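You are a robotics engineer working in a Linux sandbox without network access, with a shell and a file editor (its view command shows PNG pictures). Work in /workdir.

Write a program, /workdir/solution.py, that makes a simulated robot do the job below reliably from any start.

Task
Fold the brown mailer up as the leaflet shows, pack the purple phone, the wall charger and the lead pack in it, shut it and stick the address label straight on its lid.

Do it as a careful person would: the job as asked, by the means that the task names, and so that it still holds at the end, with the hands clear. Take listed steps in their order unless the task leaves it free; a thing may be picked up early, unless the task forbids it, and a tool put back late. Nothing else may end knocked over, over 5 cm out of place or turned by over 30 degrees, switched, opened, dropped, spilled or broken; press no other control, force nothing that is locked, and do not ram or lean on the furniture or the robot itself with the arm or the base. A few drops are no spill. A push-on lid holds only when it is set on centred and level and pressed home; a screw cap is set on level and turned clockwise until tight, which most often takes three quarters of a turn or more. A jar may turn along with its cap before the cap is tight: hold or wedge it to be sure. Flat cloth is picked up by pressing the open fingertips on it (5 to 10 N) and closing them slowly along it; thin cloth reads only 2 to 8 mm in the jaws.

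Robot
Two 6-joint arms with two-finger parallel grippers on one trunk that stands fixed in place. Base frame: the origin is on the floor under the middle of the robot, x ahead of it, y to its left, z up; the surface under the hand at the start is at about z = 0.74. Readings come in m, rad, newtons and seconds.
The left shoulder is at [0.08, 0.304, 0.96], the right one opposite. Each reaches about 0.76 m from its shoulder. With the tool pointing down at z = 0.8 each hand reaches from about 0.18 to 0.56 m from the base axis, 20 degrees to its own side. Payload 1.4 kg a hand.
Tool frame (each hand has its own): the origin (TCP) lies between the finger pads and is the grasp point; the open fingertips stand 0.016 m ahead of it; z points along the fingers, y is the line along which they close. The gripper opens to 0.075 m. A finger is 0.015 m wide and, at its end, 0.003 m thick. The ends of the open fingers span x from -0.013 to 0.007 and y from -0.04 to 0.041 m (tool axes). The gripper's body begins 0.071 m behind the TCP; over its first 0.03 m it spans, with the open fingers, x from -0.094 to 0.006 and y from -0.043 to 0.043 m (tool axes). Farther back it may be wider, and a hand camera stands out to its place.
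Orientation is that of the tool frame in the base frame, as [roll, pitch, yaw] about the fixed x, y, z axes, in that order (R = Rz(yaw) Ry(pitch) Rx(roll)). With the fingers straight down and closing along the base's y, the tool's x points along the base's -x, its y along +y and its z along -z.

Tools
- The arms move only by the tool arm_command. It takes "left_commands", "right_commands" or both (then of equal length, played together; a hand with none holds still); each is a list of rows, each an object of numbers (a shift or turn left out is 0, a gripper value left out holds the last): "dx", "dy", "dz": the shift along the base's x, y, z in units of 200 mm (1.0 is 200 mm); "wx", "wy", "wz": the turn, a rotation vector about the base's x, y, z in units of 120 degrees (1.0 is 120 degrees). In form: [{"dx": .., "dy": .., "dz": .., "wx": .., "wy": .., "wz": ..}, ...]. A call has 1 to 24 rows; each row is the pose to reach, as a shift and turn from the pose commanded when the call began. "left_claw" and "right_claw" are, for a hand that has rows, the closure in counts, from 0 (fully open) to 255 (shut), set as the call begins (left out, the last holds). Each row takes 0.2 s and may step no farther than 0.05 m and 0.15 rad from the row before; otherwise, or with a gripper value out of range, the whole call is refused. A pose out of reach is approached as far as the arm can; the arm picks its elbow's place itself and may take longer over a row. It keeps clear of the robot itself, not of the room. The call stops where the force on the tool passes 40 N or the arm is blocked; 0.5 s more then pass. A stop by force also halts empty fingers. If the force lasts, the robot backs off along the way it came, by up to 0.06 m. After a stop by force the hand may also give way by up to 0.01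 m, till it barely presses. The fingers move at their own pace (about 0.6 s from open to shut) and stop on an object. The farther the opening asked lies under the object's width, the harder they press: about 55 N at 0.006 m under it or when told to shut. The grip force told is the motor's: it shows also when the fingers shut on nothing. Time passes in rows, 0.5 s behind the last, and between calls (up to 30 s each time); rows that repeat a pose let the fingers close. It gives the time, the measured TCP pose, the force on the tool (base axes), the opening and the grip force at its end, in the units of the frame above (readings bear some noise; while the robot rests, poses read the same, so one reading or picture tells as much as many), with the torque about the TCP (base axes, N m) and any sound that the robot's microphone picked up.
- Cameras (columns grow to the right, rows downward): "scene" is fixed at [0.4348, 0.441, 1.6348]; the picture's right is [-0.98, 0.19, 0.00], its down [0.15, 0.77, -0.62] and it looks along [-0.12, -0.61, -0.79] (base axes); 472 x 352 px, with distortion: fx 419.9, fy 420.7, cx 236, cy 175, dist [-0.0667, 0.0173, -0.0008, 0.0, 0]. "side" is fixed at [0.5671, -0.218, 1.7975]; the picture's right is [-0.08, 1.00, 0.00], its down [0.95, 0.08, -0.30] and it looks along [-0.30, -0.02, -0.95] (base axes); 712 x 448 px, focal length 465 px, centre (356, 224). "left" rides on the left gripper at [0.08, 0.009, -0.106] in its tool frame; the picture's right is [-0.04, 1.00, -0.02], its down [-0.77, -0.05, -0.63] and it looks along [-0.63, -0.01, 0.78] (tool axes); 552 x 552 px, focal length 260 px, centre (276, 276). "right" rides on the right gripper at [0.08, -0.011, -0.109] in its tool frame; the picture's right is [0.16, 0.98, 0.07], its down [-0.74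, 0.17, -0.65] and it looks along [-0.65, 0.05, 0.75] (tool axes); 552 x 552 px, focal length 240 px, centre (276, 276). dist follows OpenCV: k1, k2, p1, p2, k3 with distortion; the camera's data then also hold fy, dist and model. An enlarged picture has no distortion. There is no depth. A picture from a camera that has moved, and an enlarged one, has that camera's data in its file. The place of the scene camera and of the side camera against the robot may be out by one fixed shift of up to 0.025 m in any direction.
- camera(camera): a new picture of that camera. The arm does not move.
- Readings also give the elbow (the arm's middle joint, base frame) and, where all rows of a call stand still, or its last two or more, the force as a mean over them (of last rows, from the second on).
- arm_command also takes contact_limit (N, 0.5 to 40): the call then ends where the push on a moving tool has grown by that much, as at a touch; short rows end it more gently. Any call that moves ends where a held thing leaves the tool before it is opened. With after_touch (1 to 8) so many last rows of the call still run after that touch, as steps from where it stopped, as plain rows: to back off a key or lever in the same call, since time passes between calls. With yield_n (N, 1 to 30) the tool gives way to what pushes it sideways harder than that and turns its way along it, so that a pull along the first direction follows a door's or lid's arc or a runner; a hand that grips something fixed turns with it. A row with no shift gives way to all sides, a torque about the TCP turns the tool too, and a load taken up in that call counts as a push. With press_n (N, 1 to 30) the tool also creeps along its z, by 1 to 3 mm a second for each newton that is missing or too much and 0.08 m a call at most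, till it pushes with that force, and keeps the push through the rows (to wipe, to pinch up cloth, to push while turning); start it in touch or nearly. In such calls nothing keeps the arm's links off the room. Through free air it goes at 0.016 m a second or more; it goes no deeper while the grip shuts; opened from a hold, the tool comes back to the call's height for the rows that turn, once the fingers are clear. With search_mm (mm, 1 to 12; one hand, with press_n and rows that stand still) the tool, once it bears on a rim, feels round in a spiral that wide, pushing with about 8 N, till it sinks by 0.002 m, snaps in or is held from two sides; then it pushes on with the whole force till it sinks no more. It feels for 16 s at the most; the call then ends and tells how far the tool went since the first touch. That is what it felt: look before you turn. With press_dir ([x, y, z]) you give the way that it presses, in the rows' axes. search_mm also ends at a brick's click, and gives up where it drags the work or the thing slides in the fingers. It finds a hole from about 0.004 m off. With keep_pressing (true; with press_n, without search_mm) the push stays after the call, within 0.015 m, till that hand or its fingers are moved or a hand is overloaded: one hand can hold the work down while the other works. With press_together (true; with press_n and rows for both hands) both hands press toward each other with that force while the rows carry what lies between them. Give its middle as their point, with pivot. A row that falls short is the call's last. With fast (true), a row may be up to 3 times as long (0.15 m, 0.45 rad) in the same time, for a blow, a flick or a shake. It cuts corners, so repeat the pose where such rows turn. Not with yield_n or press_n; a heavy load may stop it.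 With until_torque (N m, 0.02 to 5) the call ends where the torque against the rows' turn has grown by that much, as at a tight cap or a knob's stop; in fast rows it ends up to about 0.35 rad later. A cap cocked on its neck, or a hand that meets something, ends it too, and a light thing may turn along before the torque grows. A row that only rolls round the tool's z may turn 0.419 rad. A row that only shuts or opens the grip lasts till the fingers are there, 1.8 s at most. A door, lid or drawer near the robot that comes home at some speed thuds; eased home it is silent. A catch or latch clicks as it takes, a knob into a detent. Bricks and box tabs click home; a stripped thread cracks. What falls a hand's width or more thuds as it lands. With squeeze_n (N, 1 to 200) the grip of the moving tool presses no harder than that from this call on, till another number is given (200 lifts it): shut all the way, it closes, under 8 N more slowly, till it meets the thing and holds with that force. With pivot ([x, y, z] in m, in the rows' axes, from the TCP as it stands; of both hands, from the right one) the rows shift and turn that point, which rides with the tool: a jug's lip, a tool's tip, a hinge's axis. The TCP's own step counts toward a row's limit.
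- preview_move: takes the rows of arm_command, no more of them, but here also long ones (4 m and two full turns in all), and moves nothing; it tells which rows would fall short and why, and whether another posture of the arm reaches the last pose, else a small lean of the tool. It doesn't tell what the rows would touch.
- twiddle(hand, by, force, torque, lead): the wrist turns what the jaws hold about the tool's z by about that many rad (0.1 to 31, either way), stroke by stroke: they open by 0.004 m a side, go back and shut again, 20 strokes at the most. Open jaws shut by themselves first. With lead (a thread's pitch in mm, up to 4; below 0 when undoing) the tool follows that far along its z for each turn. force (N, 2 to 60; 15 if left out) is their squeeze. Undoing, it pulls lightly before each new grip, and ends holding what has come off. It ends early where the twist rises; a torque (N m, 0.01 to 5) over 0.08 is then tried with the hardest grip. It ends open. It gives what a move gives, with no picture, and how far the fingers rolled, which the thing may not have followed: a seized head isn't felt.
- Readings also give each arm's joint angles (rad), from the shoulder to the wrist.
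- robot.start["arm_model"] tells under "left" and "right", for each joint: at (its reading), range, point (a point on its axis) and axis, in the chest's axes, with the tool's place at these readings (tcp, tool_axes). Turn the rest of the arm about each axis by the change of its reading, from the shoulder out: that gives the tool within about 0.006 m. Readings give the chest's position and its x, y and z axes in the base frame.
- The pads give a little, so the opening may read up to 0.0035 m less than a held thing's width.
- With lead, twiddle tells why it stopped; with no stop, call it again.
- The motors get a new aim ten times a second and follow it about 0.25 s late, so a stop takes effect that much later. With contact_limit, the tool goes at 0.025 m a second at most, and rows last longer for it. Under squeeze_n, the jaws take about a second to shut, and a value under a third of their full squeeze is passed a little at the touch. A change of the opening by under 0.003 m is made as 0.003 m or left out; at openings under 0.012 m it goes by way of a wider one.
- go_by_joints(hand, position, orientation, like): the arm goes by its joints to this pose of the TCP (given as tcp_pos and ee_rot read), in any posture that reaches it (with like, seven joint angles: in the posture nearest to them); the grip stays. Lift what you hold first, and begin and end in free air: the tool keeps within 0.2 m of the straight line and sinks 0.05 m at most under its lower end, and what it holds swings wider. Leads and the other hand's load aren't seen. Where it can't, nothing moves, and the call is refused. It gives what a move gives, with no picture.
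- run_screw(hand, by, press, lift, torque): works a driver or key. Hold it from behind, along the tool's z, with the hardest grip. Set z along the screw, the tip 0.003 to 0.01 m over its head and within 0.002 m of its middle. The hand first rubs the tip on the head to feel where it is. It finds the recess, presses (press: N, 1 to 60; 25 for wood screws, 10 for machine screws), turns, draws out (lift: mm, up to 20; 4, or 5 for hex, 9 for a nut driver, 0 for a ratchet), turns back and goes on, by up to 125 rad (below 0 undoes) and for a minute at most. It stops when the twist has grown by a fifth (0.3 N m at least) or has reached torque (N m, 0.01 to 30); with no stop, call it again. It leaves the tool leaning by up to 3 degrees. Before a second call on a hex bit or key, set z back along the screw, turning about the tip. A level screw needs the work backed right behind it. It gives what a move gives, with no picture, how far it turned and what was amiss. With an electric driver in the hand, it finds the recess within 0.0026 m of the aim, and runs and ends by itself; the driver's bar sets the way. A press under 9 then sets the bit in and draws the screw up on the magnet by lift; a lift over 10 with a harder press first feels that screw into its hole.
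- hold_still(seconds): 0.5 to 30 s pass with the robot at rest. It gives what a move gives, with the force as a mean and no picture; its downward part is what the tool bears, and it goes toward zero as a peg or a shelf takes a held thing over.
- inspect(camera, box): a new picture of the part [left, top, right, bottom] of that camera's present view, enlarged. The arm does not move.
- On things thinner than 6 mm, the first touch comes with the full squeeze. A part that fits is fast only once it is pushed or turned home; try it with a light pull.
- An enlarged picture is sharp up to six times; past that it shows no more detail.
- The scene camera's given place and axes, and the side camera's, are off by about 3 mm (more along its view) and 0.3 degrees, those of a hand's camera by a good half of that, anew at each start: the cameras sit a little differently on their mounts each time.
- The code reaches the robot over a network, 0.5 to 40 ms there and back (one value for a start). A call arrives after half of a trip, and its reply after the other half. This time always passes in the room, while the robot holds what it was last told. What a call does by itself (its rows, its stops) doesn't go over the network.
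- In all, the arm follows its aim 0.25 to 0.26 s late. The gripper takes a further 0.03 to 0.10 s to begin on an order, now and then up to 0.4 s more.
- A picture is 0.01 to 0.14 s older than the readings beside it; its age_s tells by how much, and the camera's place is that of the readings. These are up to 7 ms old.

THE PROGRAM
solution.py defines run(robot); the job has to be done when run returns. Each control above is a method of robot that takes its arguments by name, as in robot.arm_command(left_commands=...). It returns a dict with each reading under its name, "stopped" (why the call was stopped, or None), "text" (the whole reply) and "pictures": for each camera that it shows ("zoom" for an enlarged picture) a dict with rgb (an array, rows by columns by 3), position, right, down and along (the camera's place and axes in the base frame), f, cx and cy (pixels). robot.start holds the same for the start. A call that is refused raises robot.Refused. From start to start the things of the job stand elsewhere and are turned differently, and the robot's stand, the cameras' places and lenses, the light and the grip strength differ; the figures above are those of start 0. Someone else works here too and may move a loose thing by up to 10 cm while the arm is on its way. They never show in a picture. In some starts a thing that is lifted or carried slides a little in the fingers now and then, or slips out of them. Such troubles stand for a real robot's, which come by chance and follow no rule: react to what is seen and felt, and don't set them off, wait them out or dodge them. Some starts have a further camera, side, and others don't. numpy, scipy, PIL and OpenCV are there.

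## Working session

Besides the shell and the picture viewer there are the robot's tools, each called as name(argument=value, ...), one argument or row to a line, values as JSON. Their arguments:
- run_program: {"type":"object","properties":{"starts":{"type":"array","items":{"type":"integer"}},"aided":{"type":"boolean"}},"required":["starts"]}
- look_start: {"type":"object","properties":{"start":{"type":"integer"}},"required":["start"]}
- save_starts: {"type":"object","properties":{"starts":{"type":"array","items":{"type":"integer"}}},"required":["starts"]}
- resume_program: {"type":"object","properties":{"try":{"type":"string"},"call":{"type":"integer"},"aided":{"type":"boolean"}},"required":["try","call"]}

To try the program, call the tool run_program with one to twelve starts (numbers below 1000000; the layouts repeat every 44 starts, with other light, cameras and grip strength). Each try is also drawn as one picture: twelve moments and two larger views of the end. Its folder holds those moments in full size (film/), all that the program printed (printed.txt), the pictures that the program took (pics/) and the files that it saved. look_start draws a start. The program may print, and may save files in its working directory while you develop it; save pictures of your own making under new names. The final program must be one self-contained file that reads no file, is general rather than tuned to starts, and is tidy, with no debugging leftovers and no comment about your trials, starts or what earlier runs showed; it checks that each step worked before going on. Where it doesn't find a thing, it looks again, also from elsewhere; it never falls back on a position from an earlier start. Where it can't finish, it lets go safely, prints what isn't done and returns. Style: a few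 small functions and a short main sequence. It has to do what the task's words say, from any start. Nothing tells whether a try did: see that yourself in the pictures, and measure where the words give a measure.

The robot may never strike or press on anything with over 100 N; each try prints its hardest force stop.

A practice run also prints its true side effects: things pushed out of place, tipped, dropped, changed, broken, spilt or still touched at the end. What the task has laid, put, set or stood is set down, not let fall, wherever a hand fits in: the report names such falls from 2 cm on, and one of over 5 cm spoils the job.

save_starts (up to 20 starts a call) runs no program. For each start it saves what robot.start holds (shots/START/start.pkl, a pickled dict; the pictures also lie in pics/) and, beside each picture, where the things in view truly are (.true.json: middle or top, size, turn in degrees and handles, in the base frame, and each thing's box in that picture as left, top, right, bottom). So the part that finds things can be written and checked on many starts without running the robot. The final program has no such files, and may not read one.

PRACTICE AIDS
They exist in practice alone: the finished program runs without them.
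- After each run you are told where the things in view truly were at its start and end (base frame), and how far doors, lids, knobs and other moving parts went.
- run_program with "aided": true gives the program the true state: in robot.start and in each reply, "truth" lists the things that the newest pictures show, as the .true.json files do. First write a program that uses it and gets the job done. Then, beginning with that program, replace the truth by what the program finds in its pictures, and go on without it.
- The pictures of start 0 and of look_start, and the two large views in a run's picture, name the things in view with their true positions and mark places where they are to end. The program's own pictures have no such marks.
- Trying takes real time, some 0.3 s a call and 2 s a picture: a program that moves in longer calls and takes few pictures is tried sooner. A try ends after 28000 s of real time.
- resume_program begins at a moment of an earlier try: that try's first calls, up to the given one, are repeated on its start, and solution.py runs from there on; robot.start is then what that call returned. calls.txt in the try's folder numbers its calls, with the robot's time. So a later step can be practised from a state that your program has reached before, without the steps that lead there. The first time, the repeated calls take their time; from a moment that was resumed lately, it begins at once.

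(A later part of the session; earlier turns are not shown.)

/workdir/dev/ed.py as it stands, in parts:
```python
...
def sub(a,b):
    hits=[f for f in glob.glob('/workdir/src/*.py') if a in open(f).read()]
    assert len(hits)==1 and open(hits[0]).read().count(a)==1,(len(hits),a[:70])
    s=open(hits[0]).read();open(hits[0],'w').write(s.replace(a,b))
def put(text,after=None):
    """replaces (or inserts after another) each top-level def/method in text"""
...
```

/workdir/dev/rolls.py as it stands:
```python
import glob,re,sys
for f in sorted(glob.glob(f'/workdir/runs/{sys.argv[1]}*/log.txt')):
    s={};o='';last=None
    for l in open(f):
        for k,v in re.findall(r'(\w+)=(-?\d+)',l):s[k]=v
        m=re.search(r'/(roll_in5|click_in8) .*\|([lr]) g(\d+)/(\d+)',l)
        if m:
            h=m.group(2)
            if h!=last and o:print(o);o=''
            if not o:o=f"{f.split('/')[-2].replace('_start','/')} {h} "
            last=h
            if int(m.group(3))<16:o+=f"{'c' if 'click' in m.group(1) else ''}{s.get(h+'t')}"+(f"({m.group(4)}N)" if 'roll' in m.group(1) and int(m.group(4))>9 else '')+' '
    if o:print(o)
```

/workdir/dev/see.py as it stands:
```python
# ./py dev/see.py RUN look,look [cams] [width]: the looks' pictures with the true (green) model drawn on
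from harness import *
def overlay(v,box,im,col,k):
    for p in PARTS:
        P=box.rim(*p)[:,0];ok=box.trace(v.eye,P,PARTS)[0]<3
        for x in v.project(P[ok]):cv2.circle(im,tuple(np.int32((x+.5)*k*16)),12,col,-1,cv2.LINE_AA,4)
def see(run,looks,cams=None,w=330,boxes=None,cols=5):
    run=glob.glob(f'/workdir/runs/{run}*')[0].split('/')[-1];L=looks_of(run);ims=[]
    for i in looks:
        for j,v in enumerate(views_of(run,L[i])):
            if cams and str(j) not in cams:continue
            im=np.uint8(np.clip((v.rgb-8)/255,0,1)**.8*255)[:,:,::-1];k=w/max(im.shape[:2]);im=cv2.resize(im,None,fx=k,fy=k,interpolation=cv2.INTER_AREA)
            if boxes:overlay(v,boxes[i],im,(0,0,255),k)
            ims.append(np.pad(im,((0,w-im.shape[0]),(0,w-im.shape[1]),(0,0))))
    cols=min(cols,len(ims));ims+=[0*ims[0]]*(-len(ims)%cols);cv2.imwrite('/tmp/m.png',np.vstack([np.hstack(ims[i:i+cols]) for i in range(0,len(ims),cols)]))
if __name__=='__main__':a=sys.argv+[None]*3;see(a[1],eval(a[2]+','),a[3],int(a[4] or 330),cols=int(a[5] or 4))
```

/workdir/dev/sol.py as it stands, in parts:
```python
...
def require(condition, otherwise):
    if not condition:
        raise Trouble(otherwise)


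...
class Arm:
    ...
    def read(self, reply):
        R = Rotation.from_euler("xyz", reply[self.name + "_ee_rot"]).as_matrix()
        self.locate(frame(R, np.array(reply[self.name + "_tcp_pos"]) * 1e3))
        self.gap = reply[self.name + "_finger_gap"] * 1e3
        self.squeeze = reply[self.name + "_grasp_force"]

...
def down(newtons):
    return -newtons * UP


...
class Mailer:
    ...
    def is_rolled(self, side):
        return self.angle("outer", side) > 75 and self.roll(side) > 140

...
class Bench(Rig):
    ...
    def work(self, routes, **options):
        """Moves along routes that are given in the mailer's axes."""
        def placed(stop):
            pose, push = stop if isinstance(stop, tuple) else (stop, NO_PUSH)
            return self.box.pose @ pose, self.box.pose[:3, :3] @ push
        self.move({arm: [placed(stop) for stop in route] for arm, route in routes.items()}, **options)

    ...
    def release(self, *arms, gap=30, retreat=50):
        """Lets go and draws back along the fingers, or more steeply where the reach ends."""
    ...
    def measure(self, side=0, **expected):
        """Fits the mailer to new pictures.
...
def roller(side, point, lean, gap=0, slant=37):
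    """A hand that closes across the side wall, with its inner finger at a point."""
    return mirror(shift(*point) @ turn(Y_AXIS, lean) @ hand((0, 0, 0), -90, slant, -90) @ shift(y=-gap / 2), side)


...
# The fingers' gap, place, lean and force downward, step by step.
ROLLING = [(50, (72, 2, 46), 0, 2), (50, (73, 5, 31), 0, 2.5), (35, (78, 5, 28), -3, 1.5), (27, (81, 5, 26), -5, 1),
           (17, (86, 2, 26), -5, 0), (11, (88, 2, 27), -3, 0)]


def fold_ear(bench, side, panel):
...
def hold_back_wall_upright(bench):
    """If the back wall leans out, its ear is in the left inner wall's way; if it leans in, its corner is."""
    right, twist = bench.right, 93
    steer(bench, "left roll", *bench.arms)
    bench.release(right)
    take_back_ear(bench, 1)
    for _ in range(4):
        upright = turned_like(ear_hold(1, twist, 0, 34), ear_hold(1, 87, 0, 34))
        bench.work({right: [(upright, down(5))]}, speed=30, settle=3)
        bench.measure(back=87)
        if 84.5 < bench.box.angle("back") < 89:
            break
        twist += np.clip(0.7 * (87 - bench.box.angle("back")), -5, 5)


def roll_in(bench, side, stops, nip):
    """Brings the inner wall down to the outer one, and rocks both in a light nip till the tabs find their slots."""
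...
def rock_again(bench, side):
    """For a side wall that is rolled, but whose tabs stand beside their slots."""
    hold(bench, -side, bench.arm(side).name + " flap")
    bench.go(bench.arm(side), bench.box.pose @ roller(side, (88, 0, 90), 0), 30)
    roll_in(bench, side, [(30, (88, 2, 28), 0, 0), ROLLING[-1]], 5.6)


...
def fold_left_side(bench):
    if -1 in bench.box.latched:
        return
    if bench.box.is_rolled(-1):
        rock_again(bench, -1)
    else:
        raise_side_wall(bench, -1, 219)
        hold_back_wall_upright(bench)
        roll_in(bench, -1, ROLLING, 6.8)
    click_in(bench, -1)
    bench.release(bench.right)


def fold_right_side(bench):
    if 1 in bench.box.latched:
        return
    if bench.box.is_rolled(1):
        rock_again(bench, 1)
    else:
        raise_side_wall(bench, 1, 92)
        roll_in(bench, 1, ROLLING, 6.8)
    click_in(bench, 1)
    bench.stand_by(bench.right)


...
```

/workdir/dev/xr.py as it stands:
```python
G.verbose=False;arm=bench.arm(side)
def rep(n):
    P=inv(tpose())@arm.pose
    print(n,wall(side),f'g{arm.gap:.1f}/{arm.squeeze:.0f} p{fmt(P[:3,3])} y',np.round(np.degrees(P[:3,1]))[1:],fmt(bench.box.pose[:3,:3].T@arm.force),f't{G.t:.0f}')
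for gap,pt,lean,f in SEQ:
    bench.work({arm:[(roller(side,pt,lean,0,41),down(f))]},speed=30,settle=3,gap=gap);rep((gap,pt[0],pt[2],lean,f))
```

```bash
cd /workdir && ./last 317 366 390 115; echo; ./last 317 372 400 112; grep -h "hold_back_9" runs/10[5-9]*/log.txt runs/11*/log.txt | sed -E 's,^(#[0-9]+) [a-z_]*/,\1 ,; s/ +/ /g; s/\[[^]]*\] //; s/hold_back_9 //' | cut -c1-100 | head -40
```

```text
#369 lift_side_14 LOOK4 [373 -7 -85] : e-0 -0 -1 lfe-4 lt+4 q0.77 ~
#370 steer5 [384 45 -83] F=88 |l g66/0 f0 0 -1 p-83 6 75|r g2/58 f-1 1 -3 p53 -58 47
#374 steer8 LOOK5 [384 45 -83] : e-0 -0 -1 q0.83 ~
#375 hold_back_4 |r g2/58 f-1 0 -2 p53 -58 47
#376 hold_back_4 |r g30/0 f0 0 0 p53 -60 47
#377 hold_back_4 |r g30/0 f0 0 0 p90 -59 78
#378 take_back_3 go [383 45 -83] |r g50/0 f0 0 1 p149 75 87
#382 take_back_3 LOOK6 [383 45 -83] : e0 -0 -1 q0.80 ~
#383 take_back_4 |r g50/0 f0 0 1 p116 69 35
#384 take_back_5 [386 47 -84] rbe=-0 |r g1/58 f-1 0 -1 p115 67 35
#385 hold_back_8 lbe=90 lt=56 |r g1/57 f0 1 -5 p117 55 35
#389 hold_back_9 LOOK7 [386 47 -84] : e1 -1 -1 lfe-5 lbe+9 q0.72 ~B89
#390 roll_in5 F=86 lt=75 li=46 |l g50/0 f-1 0 -1 p-67 1 42

#374 steer8 LOOK5 [383 44 -84] : e1 0 -0 q0.83 ~
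#375 hold_back_4 |r g2/58 f0 0 0 p53 -57 47
#376 hold_back_4 |r g30/0 f-1 0 -1 p54 -58 47
#377 hold_back_4 |r g30/0 f-1 0 -1 p91 -57 78
#382 take_back_3 LOOK6 [383 44 -84] : e0 0 -0 q0.81 ~
#383 take_back_4 |r g50/0 f0 0 1 p114 71 35
#384 take_back_5 [386 46 -84] rbe=0 |r g1/58 f-1 0 -1 p115 67 34
#385 hold_back_8 lbe=90 lt=55 |r g1/58 f0 1 -5 p116 55 35
#389 hold_back_9 LOOK7 [386 46 -84] : e0 -1 -1 lfe-4 lbe+8 q0.74 ~B92
#390 hold_back_8 [386 45 -84] li=21 |r g1/58 f0 0 -5 p115 55 35
#394 hold_back_9 LOOK8 [386 45 -84] : e-0 0 -1 lfe-4 lbe+8 q0.78 ~B89
#395 hold_back_8 |r g1/58 f-1 0 -5 p115 56 35
#399 hold_back_9 LOOK9 [386 45 -84] : e0 0 -1 lfe-4 lbe+9 q0.76 ~B87
#400 roll_in4 [386 46 -85] lo=88 lt=92 li=27 |l g50/0 f-1 1 -2 p-69 -2 43
#461 LOOK53 : e4 -2 -1 lfe+9 lbe+8 q0.77 ~B90
#466 LOOK54 : e4 -2 -1 lfe+11 lbe+9 q0.78 ~B89
#471 LOOK55 : e4 -2 -1 lfe+9 lbe+10 q0.79 ~B89
#355 LOOK43 : e2 -3 -1 lfe-4 lbe+8 lt-5 ri-5 li+7 q0.76 ~B90
#360 LOOK44 : e1 -3 -1 lbe+8 lt-6 li+8 q0.75 ~B89
#365 LOOK45 : e1 -3 -1 lfe-4 lbe+9 lt-6 ri-5 li+7 q0.76 ~B88
#279 LOOK41 : e2 1 1 lfe+7 lbe+10 q0.82 ~B91
#283 LOOK42 : e2 2 1 lfe+6 lbe+11 q0.81 ~B90
#287 LOOK43 : e1 2 1 lfe+6 lbe+13 q0.80 ~B89
#798 LOOK156 : e1 1 -1 lfe+9 rw+5 lt+4 li-4 q0.75 ~B88 T-7
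#307 LOOK39 : e0 0 -1 lfe+13 lbe+5 q0.78 ~B88
#367 LOOK44 : e1 -1 -1 lfe-5 lbe-5 q0.77 ~B90
#372 LOOK45 : e1 -1 -1 lfe-8 lbe-5 q0.76 ~B90
#377 LOOK46 : e1 -0 -1 lfe-8 lbe-6 q0.75 ~B89
#376 LOOK46 : e-3 -0 1 lfe-7 lbe+5 lt-5 li+6 q0.80 ~B89
#381 LOOK47 : e-3 -0 1 lfe-7 lbe+5 lt-5 li+7 q0.79 ~B89
#386 LOOK48 : e-3 0 1 lfe-7 lbe+5 lt-5 li+7 q0.79 ~B89
#394 LOOK49 : e1 0 -1 lfe-4 lbe+5 lt+5 q0.69 ~B90
#399 LOOK50 : e1 0 -1 lfe-5 lbe+5 lt+5 q0.73 ~B90
#404 LOOK51 : e0 0 -1 lfe-8 lbe+5 lt+4 q0.76 ~B88
#649 LOOK88 : e1 -1 -0 lbe+8 rt+5 q0.67 ~B91 ri-5
#654 LOOK89 : e1 -1 -1 lbe+10 rt+6 q0.72 ~B90 ri-5
#659 LOOK90 : e1 -1 -1 lbe+11 rt+6 ri-6 q0.72 ~B89
#664 LOOK91 : e1 -0 -1 lfe+4 lbe+11 rt+7 ri-7 q0.70 ~B87
#333 LOOK40 : e-1 0 1 lbe+7 rw+4 q0.75 ~B90
#338 LOOK41 : e-1 0 1 lbe+8 q0.73 ~B89
#343 LOOK42 : e-1 0 1 lbe+7 q0.73 ~B89
#494 LOOK57 : e4 -1 -1 lbe+7 q0.78 ~B90
#499 LOOK58 : e4 -1 -1 q0.77 ~B89
#457 LOOK57 : e1 -0 -0 lbe+6 rw+5 q0.72 ~B90
#462 LOOK58 : e0 -0 -0 lbe+7 q0.71 ~B90
#467 LOOK59 : e0 -0 -0 lbe+7 q0.74 ~B88
#337 LOOK41 : e-1 -0 -0 lfe-5 lbe+9 rt+4 lt-6 ri-7 li+6 q0.72 ~B91
#342 LOOK42 : e-1 -0 0 lfe-5 lbe+7 rt+5 lt-6 ri-7 li+6 q0.74 ~B88
#332 LOOK8 : e-1 -0 -0 lfe-4 lbe+8 lt-6 li+6 q0.73 ~B91
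#337 LOOK9 : e-1 -0 -0 lfe-4 lbe+8 lt-6 li+6 q0.72 ~B90
#342 LOOK10 : e-1 -0 -0 lfe-4 lbe+8 lt-6 li+5 q0.68 ~B88
#389 LOOK7 : e1 -0 -0 lfe-4 lbe+6 rw+5 q0.74 ~B87 L6
#332 LOOK8 : e0 -1 -0 lfe-4 lbe+12 lt-7 li+6 q0.72 ~B91
#337 LOOK9 : e-0 -1 -0 lbe+12 lt-6 li+6 q0.68 ~B90
```

```bash
cd /workdir && ./py dev/see.py 115_start317 7 0123 700 2
```

```text
(no output)
```

View /tmp/m.png

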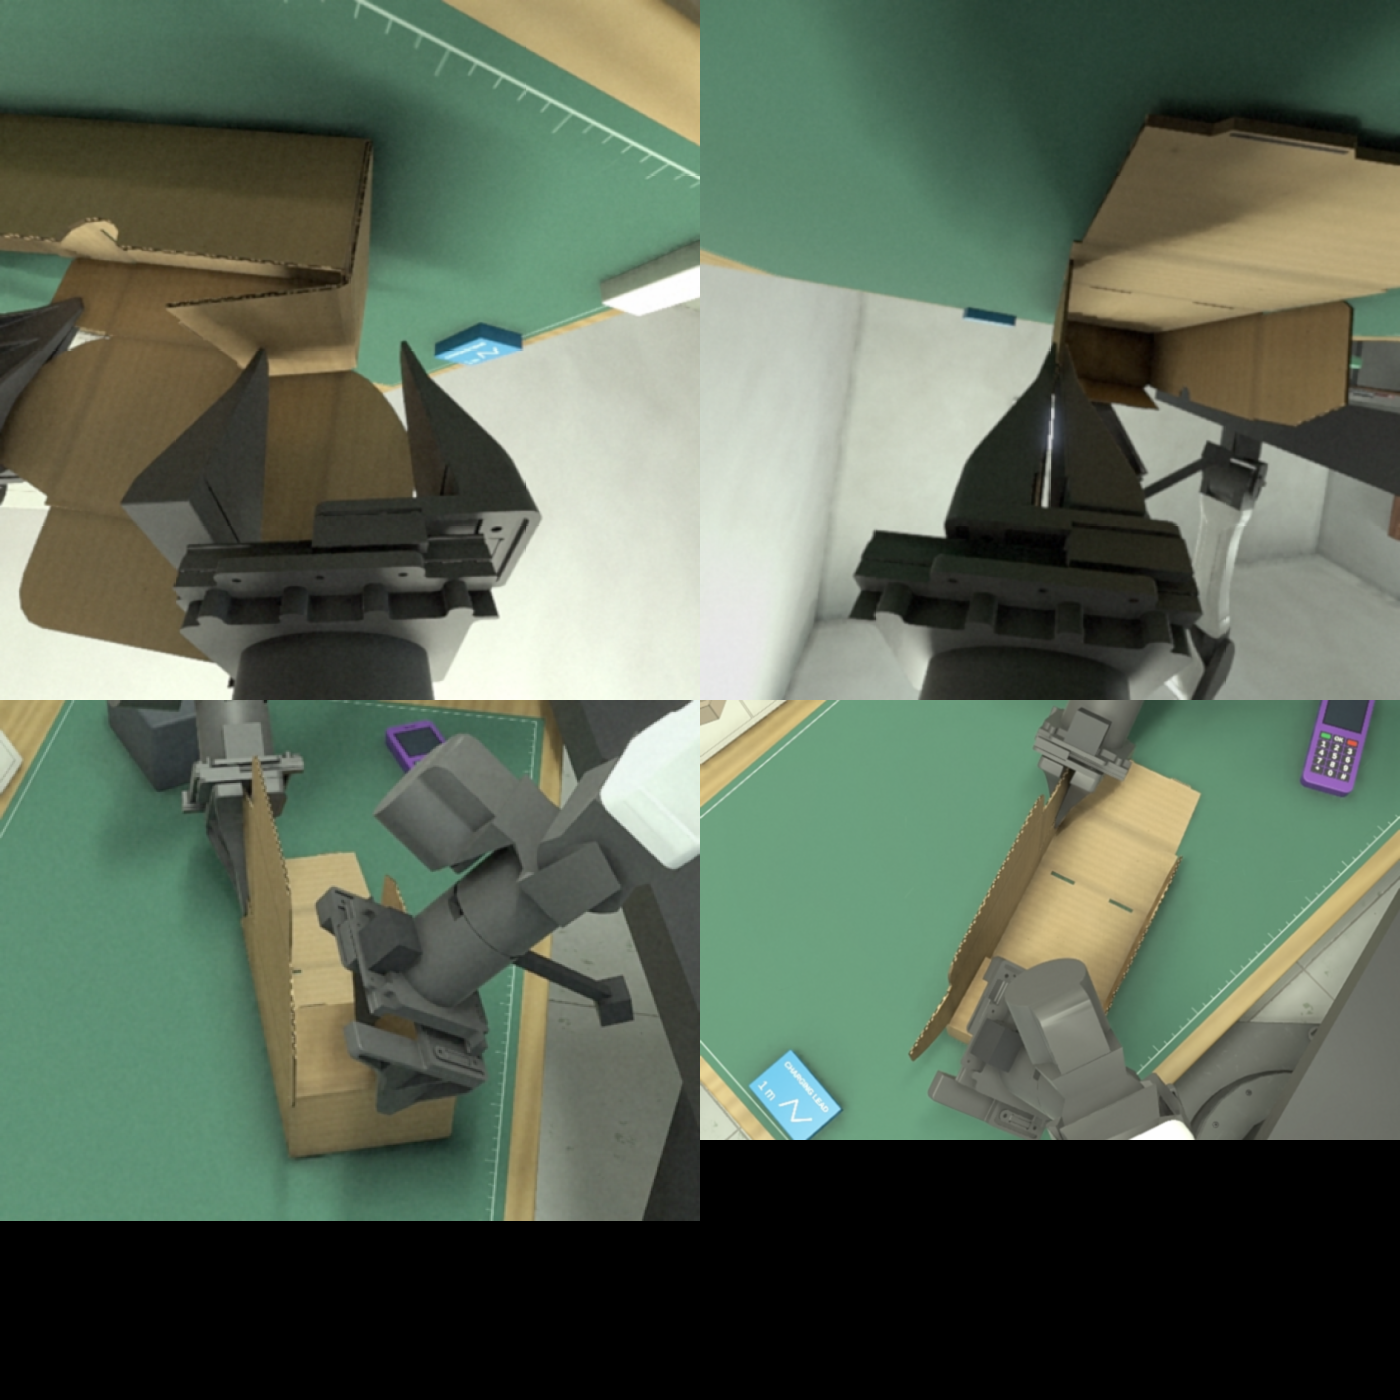

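```bash
cd /workdir && rm dev/force && ./py - <<'E'
from ed import *
sub("right, twist = bench.right, 93","right, twist = bench.right, 89.5")
E
cat > dev/x2.py <<'E'
side=-1
SEQ=[(17,(86,2,26),-5,0),(11,(88,2,27),-3,0),(6.5,(89,2,28),-1,0),(6.5,(89,2,27),-7,3),(12.4,(89,2,27),-13,3),(17,(88,2,26),-3,1)]
exec(open('/workdir/dev/xr.py').read())
E
./do "EXP 'x2'"
```

```text
(no output)
```

resume_program(
  try="113_start338",
  call=346,
  aided=true,
)

```text
start 338: the program ran to its end; ended at 527 s after 8 calls; force stops 0; side effects: mailer right back ear is still touched; mailer right dust is still touched; picture: runs/117_start338/film.png
truly, at the start (base frame, m): brown mailer middle [0.235, 0.097, 0.74], turned -80.0 degrees; purple phone middle [0.491, 0.331, 0.746], turned -79.0 degrees; brown mailer inside top [0.239, 0.098, 0.741], turned -80.0 degrees; wall charger middle [0.25, 0.412, 0.747], turned 158.0 degrees; lead pack middle [0.392, 0.44, 0.747], turned 106.0 degrees; address label middle [0.402, -0.199, 0.814], turned -60.0 degrees; brown mailer right outer wall middle [0.256, -0.023, 0.74], turned to -0.0 degrees (shut 90.0, open 0.0); brown mailer right wall top middle [0.262, -0.056, 0.74], turned to 0.0 degrees (shut 90.0, open 0.0); brown mailer right back ear middle [0.339, 0.001, 0.74], turned to 0.0 degrees (shut 90.0, open 0.0); brown mailer right inner wall middle [0.268, -0.088, 0.74], turned to 0.0 degrees (shut 90.0, open 0.0); brown mailer right front ear middle [0.171, -0.029, 0.74], turned to -0.0 degrees (shut 90.0, open 0.0); brown mailer back wall middle [0.321, 0.112, 0.74], turned to -0.0 degrees (shut 90.0, open 0.0); brown mailer right lid wing middle [0.425, 0.023, 0.74], turned to 0.0 degrees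 (shut 90.0, open 0.0); brown mailer front wall middle [0.15, 0.082, 0.74], turned to -0.0 degrees (shut 90.0, open 0.0); brown mailer left inner wall middle [0.203, 0.282, 0.74], turned to 0.0 degrees (shut 90.0, open 0.0); brown mailer lid middle [0.406, 0.127, 0.74], turned to -0.0 degrees (shut 90.0, open 0.0)
truly, at the end (base frame, m): brown mailer middle [0.453, 0.185, 0.74], turned -91.0 degrees; purple phone middle [0.499, 0.46, 0.746], turned -138.0 degrees; brown mailer inside top [0.457, 0.185, 0.741], turned -91.0 degrees; wall charger middle [0.25, 0.413, 0.747], turned 157.0 degrees; lead pack middle [0.39, 0.44, 0.747], turned 106.0 degrees; address label middle [0.402, -0.199, 0.814], turned -60.0 degrees; brown mailer left front ear middle [0.42, 0.274, 0.773], turned to 89.5 degrees (shut 90.0, open 0.0); brown mailer left outer wall middle [0.455, 0.276, 0.772], turned to 89.5 degrees (shut 90.0, open 0.0); brown mailer left inner wall middle [0.455, 0.271, 0.773], turned to 94.1 degrees (shut 90.0, open 0.0); brown mailer right back ear middle [0.509, 0.071, 0.769], turned to -1.2 degrees (shut 90.0, open 0.0); brown mailer left wall top middle [0.455, 0.273, 0.803], turned to 85.2 degrees (shut 90.0, open 0.0); brown mailer right lid wing middle [0.514, 0.077, 0.858], turned to -0.9 degrees (shut 90.0, open 0.0); brown mailer right outer wall middle [0.451, 0.063, 0.74], turned to 0.6 degrees (shut 90.0, open 0.0); brown mailer right wall top middle [0.451, 0.03, 0.74], turned to 1.2 degrees (shut 90.0, open 0.0); brown mailer right inner wall middle [0.45, -0.003, 0.742], turned to 1.2 degrees (shut 90.0, open 0.0); brown mailer front wall middle [0.394, 0.186, 0.771], turned to 83.7 degrees (shut 90.0, open 0.0)
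truly, parts that move: brown mailer right outer wall turns from 90 (shut) to 0 (open) degrees: -0 at the start, -0 to 0.7 on the way, 0.6 at the end; brown mailer right wall top turns from 90 (shut) to 0 (open) degrees: 0 at the start, 0 to 1.2 on the way, 1.2 at the end; brown mailer right back ear turns from 90 (shut) to 0 (open) degrees: 0 at the start, -1.6 to 0.2 on the way, -1.2 at the end; brown mailer right inner wall turns from 90 (shut) to 0 (open) degrees: 0 at the start, 0 to 1.2 on the way, 1.2 at the end; brown mailer right front ear turns from 90 (shut) to 0 (open) degrees: -0 at the start, -0 to -0 on the way, -0 at the end; brown mailer back wall turns from 90 (shut) to 0 (open) degrees: -0 at the start, -0 to -0 on the way, -0 at the end; brown mailer right lid wing turns from 90 (shut) to 0 (open) degrees: 0 at the start, -0.9 to 0.4 on the way, -0.9 at the end; brown mailer front wall turns from 90 (shut) to 0 (open) degrees: -0 at the start, -0 to 86 on the way, 83.7 at the end
```

```bash
cd /workdir && cat runs/117_*/log.txt | cut -c1-220 | head -40
```

```text
resumed 113_start338 EXP 'x1' 346 0.18
  ! stopped in row 4 (left hand): the held thing left the tool; the commanded pose is now the measured one
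(17, 86, 26, -5, 0) o90.4 t85.9 i82.3 tab 73.3 2.5 fe90.0 be90.0 g16.1/4 p-85 -4 25 y [-2.  4.] -0 -2 4 t518
  ! stopped in row 2 (left hand): the held thing left the tool; the commanded pose is now the measured one
(11, 88, 27, -3, 0) o89.6 t74.3 i103.6 tab 83.9 2.4 fe89.5 be90.0 g11.2/1 p-90 -6 26 y [-2.  2.] -0 -1 2 t520
(6.5, 89, 28, -1, 0) o89.8 t74.2 i106.1 tab 86.5 2.3 fe89.5 be90.0 g5.9/36 p-89 -6 26 y [-1.  1.] -0 -1 1 t521
(6.5, 89, 27, -7, 3) o90.4 t82.4 i98.1 tab 86.6 1.6 fe90.0 be90.0 g7.0/30 p-90 -13 17 y [-2.  5.] -1 -1 1 t523
(12.4, 89, 27, -13, 3) o90.4 t84.6 i95.8 tab 86.4 1.4 fe90.1 be90.0 g13.1/6 p-92 -14 17 y [-0. 11.] -1 -0 1 t525
(17, 88, 26, -3, 1) o89.5 t85.2 i94.1 tab 85.3 1.4 fe89.5 be90.0 g17.1/0 p-92 -12 20 y [-2.  4.] 1 -0 -0 t527
== #354 EXP 'x2' t527 [449 181 -91] 
```

```bash
cd /workdir && ./py - <<'E'
from ed import *
sub("""(27, (81, 5, 26), -5, 1),
           (17, (86, 2, 26), -5, 0), (11, (88, 2, 27), -3, 0)]""",
"""(27, (81, 5, 26), -5, 1),
           (17, (86, 2, 26), -5, 0)]
ROCKING = [(11, (88, 2, 27), -3, 0), (6.6, (89, 2, 28), -1, 0), (6.6, (89, 2, 28), -7, 2.5),
           (12.4, (89, 2, 28), -13, 2.5), (17, (88, 2, 27), -3, 1)]""")
put('''def roll_in(bench, side, stops):
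    """Brings the inner wall down to the outer one, nips both and rocks them, which sinks the tabs into their slots."""
    arm = bench.arm(side)
    for gap, point, lean, force in stops + ROCKING:
        bench.work({arm: [(roller(side, point, lean, 0, 41), down(force))]}, speed=30, settle=3, gap=gap)
    bench.release(arm, retreat=0)
    bench.work({arm: [roller(side, (88, 0, 90), 0)]})
    bench.measure(side, outer=(90, 50), top=(90, 50), inner=(90, 55))
    require(bench.box.is_rolled(side), f"the {arm.name} side wall does not stay rolled in")
''')
sub("roll_in(bench, side, [(30, (88, 2, 28), 0, 0), ROLLING[-1]], 5.6)","roll_in(bench, side, [(30, (88, 2, 28), 0, 0)])")
sub("roll_in(bench, -1, ROLLING, 6.8)","roll_in(bench, -1, ROLLING)")
sub("roll_in(bench, 1, ROLLING, 6.8)","roll_in(bench, 1, ROLLING)")
E
sed -i 's/roll_in5/roll_in4/; s/<16:/<18:/' dev/rolls.py
./do JOBS; cat src/93_main.py; python3 -c "
for l in (40,7,20,23,12,6,2,9): print(l,[s for s in range(352,440) if s%44==l],[s for s in range(200,300) if s%44==l])"
```

```text
# ---------------------------------------------------------------- the job

JOB = {"finding the things": (calibrate_on_blank, map_room, find_items, plan_spots),
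       "folding the mailer": (raise_front_wall, raise_back_wall, fold_left_side, fold_right_side),
       "packing it": (place_for_packing, pack, place_for_packing),
       "shutting it": (fold_wings, fold_tuck, shut_lid),
       "sticking the label on": (stick_label,)}


def put_back(bench, arm):
    """Returns what a hand carries to where it was taken from."""
    if arm.source is not None:
        source, arm.source = arm.source, None
        bench.go(arm, HOVER @ source)
        bench.move({arm: [source]}, speed=40)
    arm.load = NO_LOAD


def let_go(bench):
    """Gets both hands empty and clear, as far as that can be done."""
    for action, arm in product((put_back, Bench.release, Bench.stand_by), bench.arms):
        try:
            action(bench, arm)
        except (Trouble, bench.robot.Refused) as trouble:
            print(f"While letting go: {trouble}")


def take_stock(bench):
    """Sees anew how things stand; a side wall that was let go has sprung half open."""
    if not bench.spots:
        return
    if bench.box.angle("front") < 45:
        bench.box.pose = locate_blank(bench)
    bench.measure()
    for side in (1, -1):
        if side not in bench.box.latched and bench.box.angle("back_ear", side) > 45:
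            bench.measure(side, outer=(90, 50, 50, 0), top=(90, 50, 30, 0), inner=(90, 55, 10, 0))
    find_items(bench)


def achieve(bench, steps):
    """Runs steps, which skip what is done already, and begins them again after a trouble."""
    for attempt in range(6):
        try:
            for step in (take_stock,) * (attempt > 0) + steps:
                step(bench)
            return True
        except (Trouble, bench.robot.Refused) as trouble:
            print(f"Trouble: {trouble}")
            let_go(bench)
    return False


def run(robot):
    bench, undone = Bench(robot), list(JOB)
    while undone and achieve(bench, JOB[undone[0]]):
        undone.pop(0)
    print("Not done: " + ", ".join(undone) if undone else "Done.")
40 [392, 436] [216, 260]
7 [359, 403] [227, 271]
20 [372, 416] [240, 284]
23 [375, 419] [243, 287]
12 [364, 408] [232, 276]
6 [358, 402] [226, 270]
2 [354, 398] [222, 266]
9 [361, 405] [229, 273]
```

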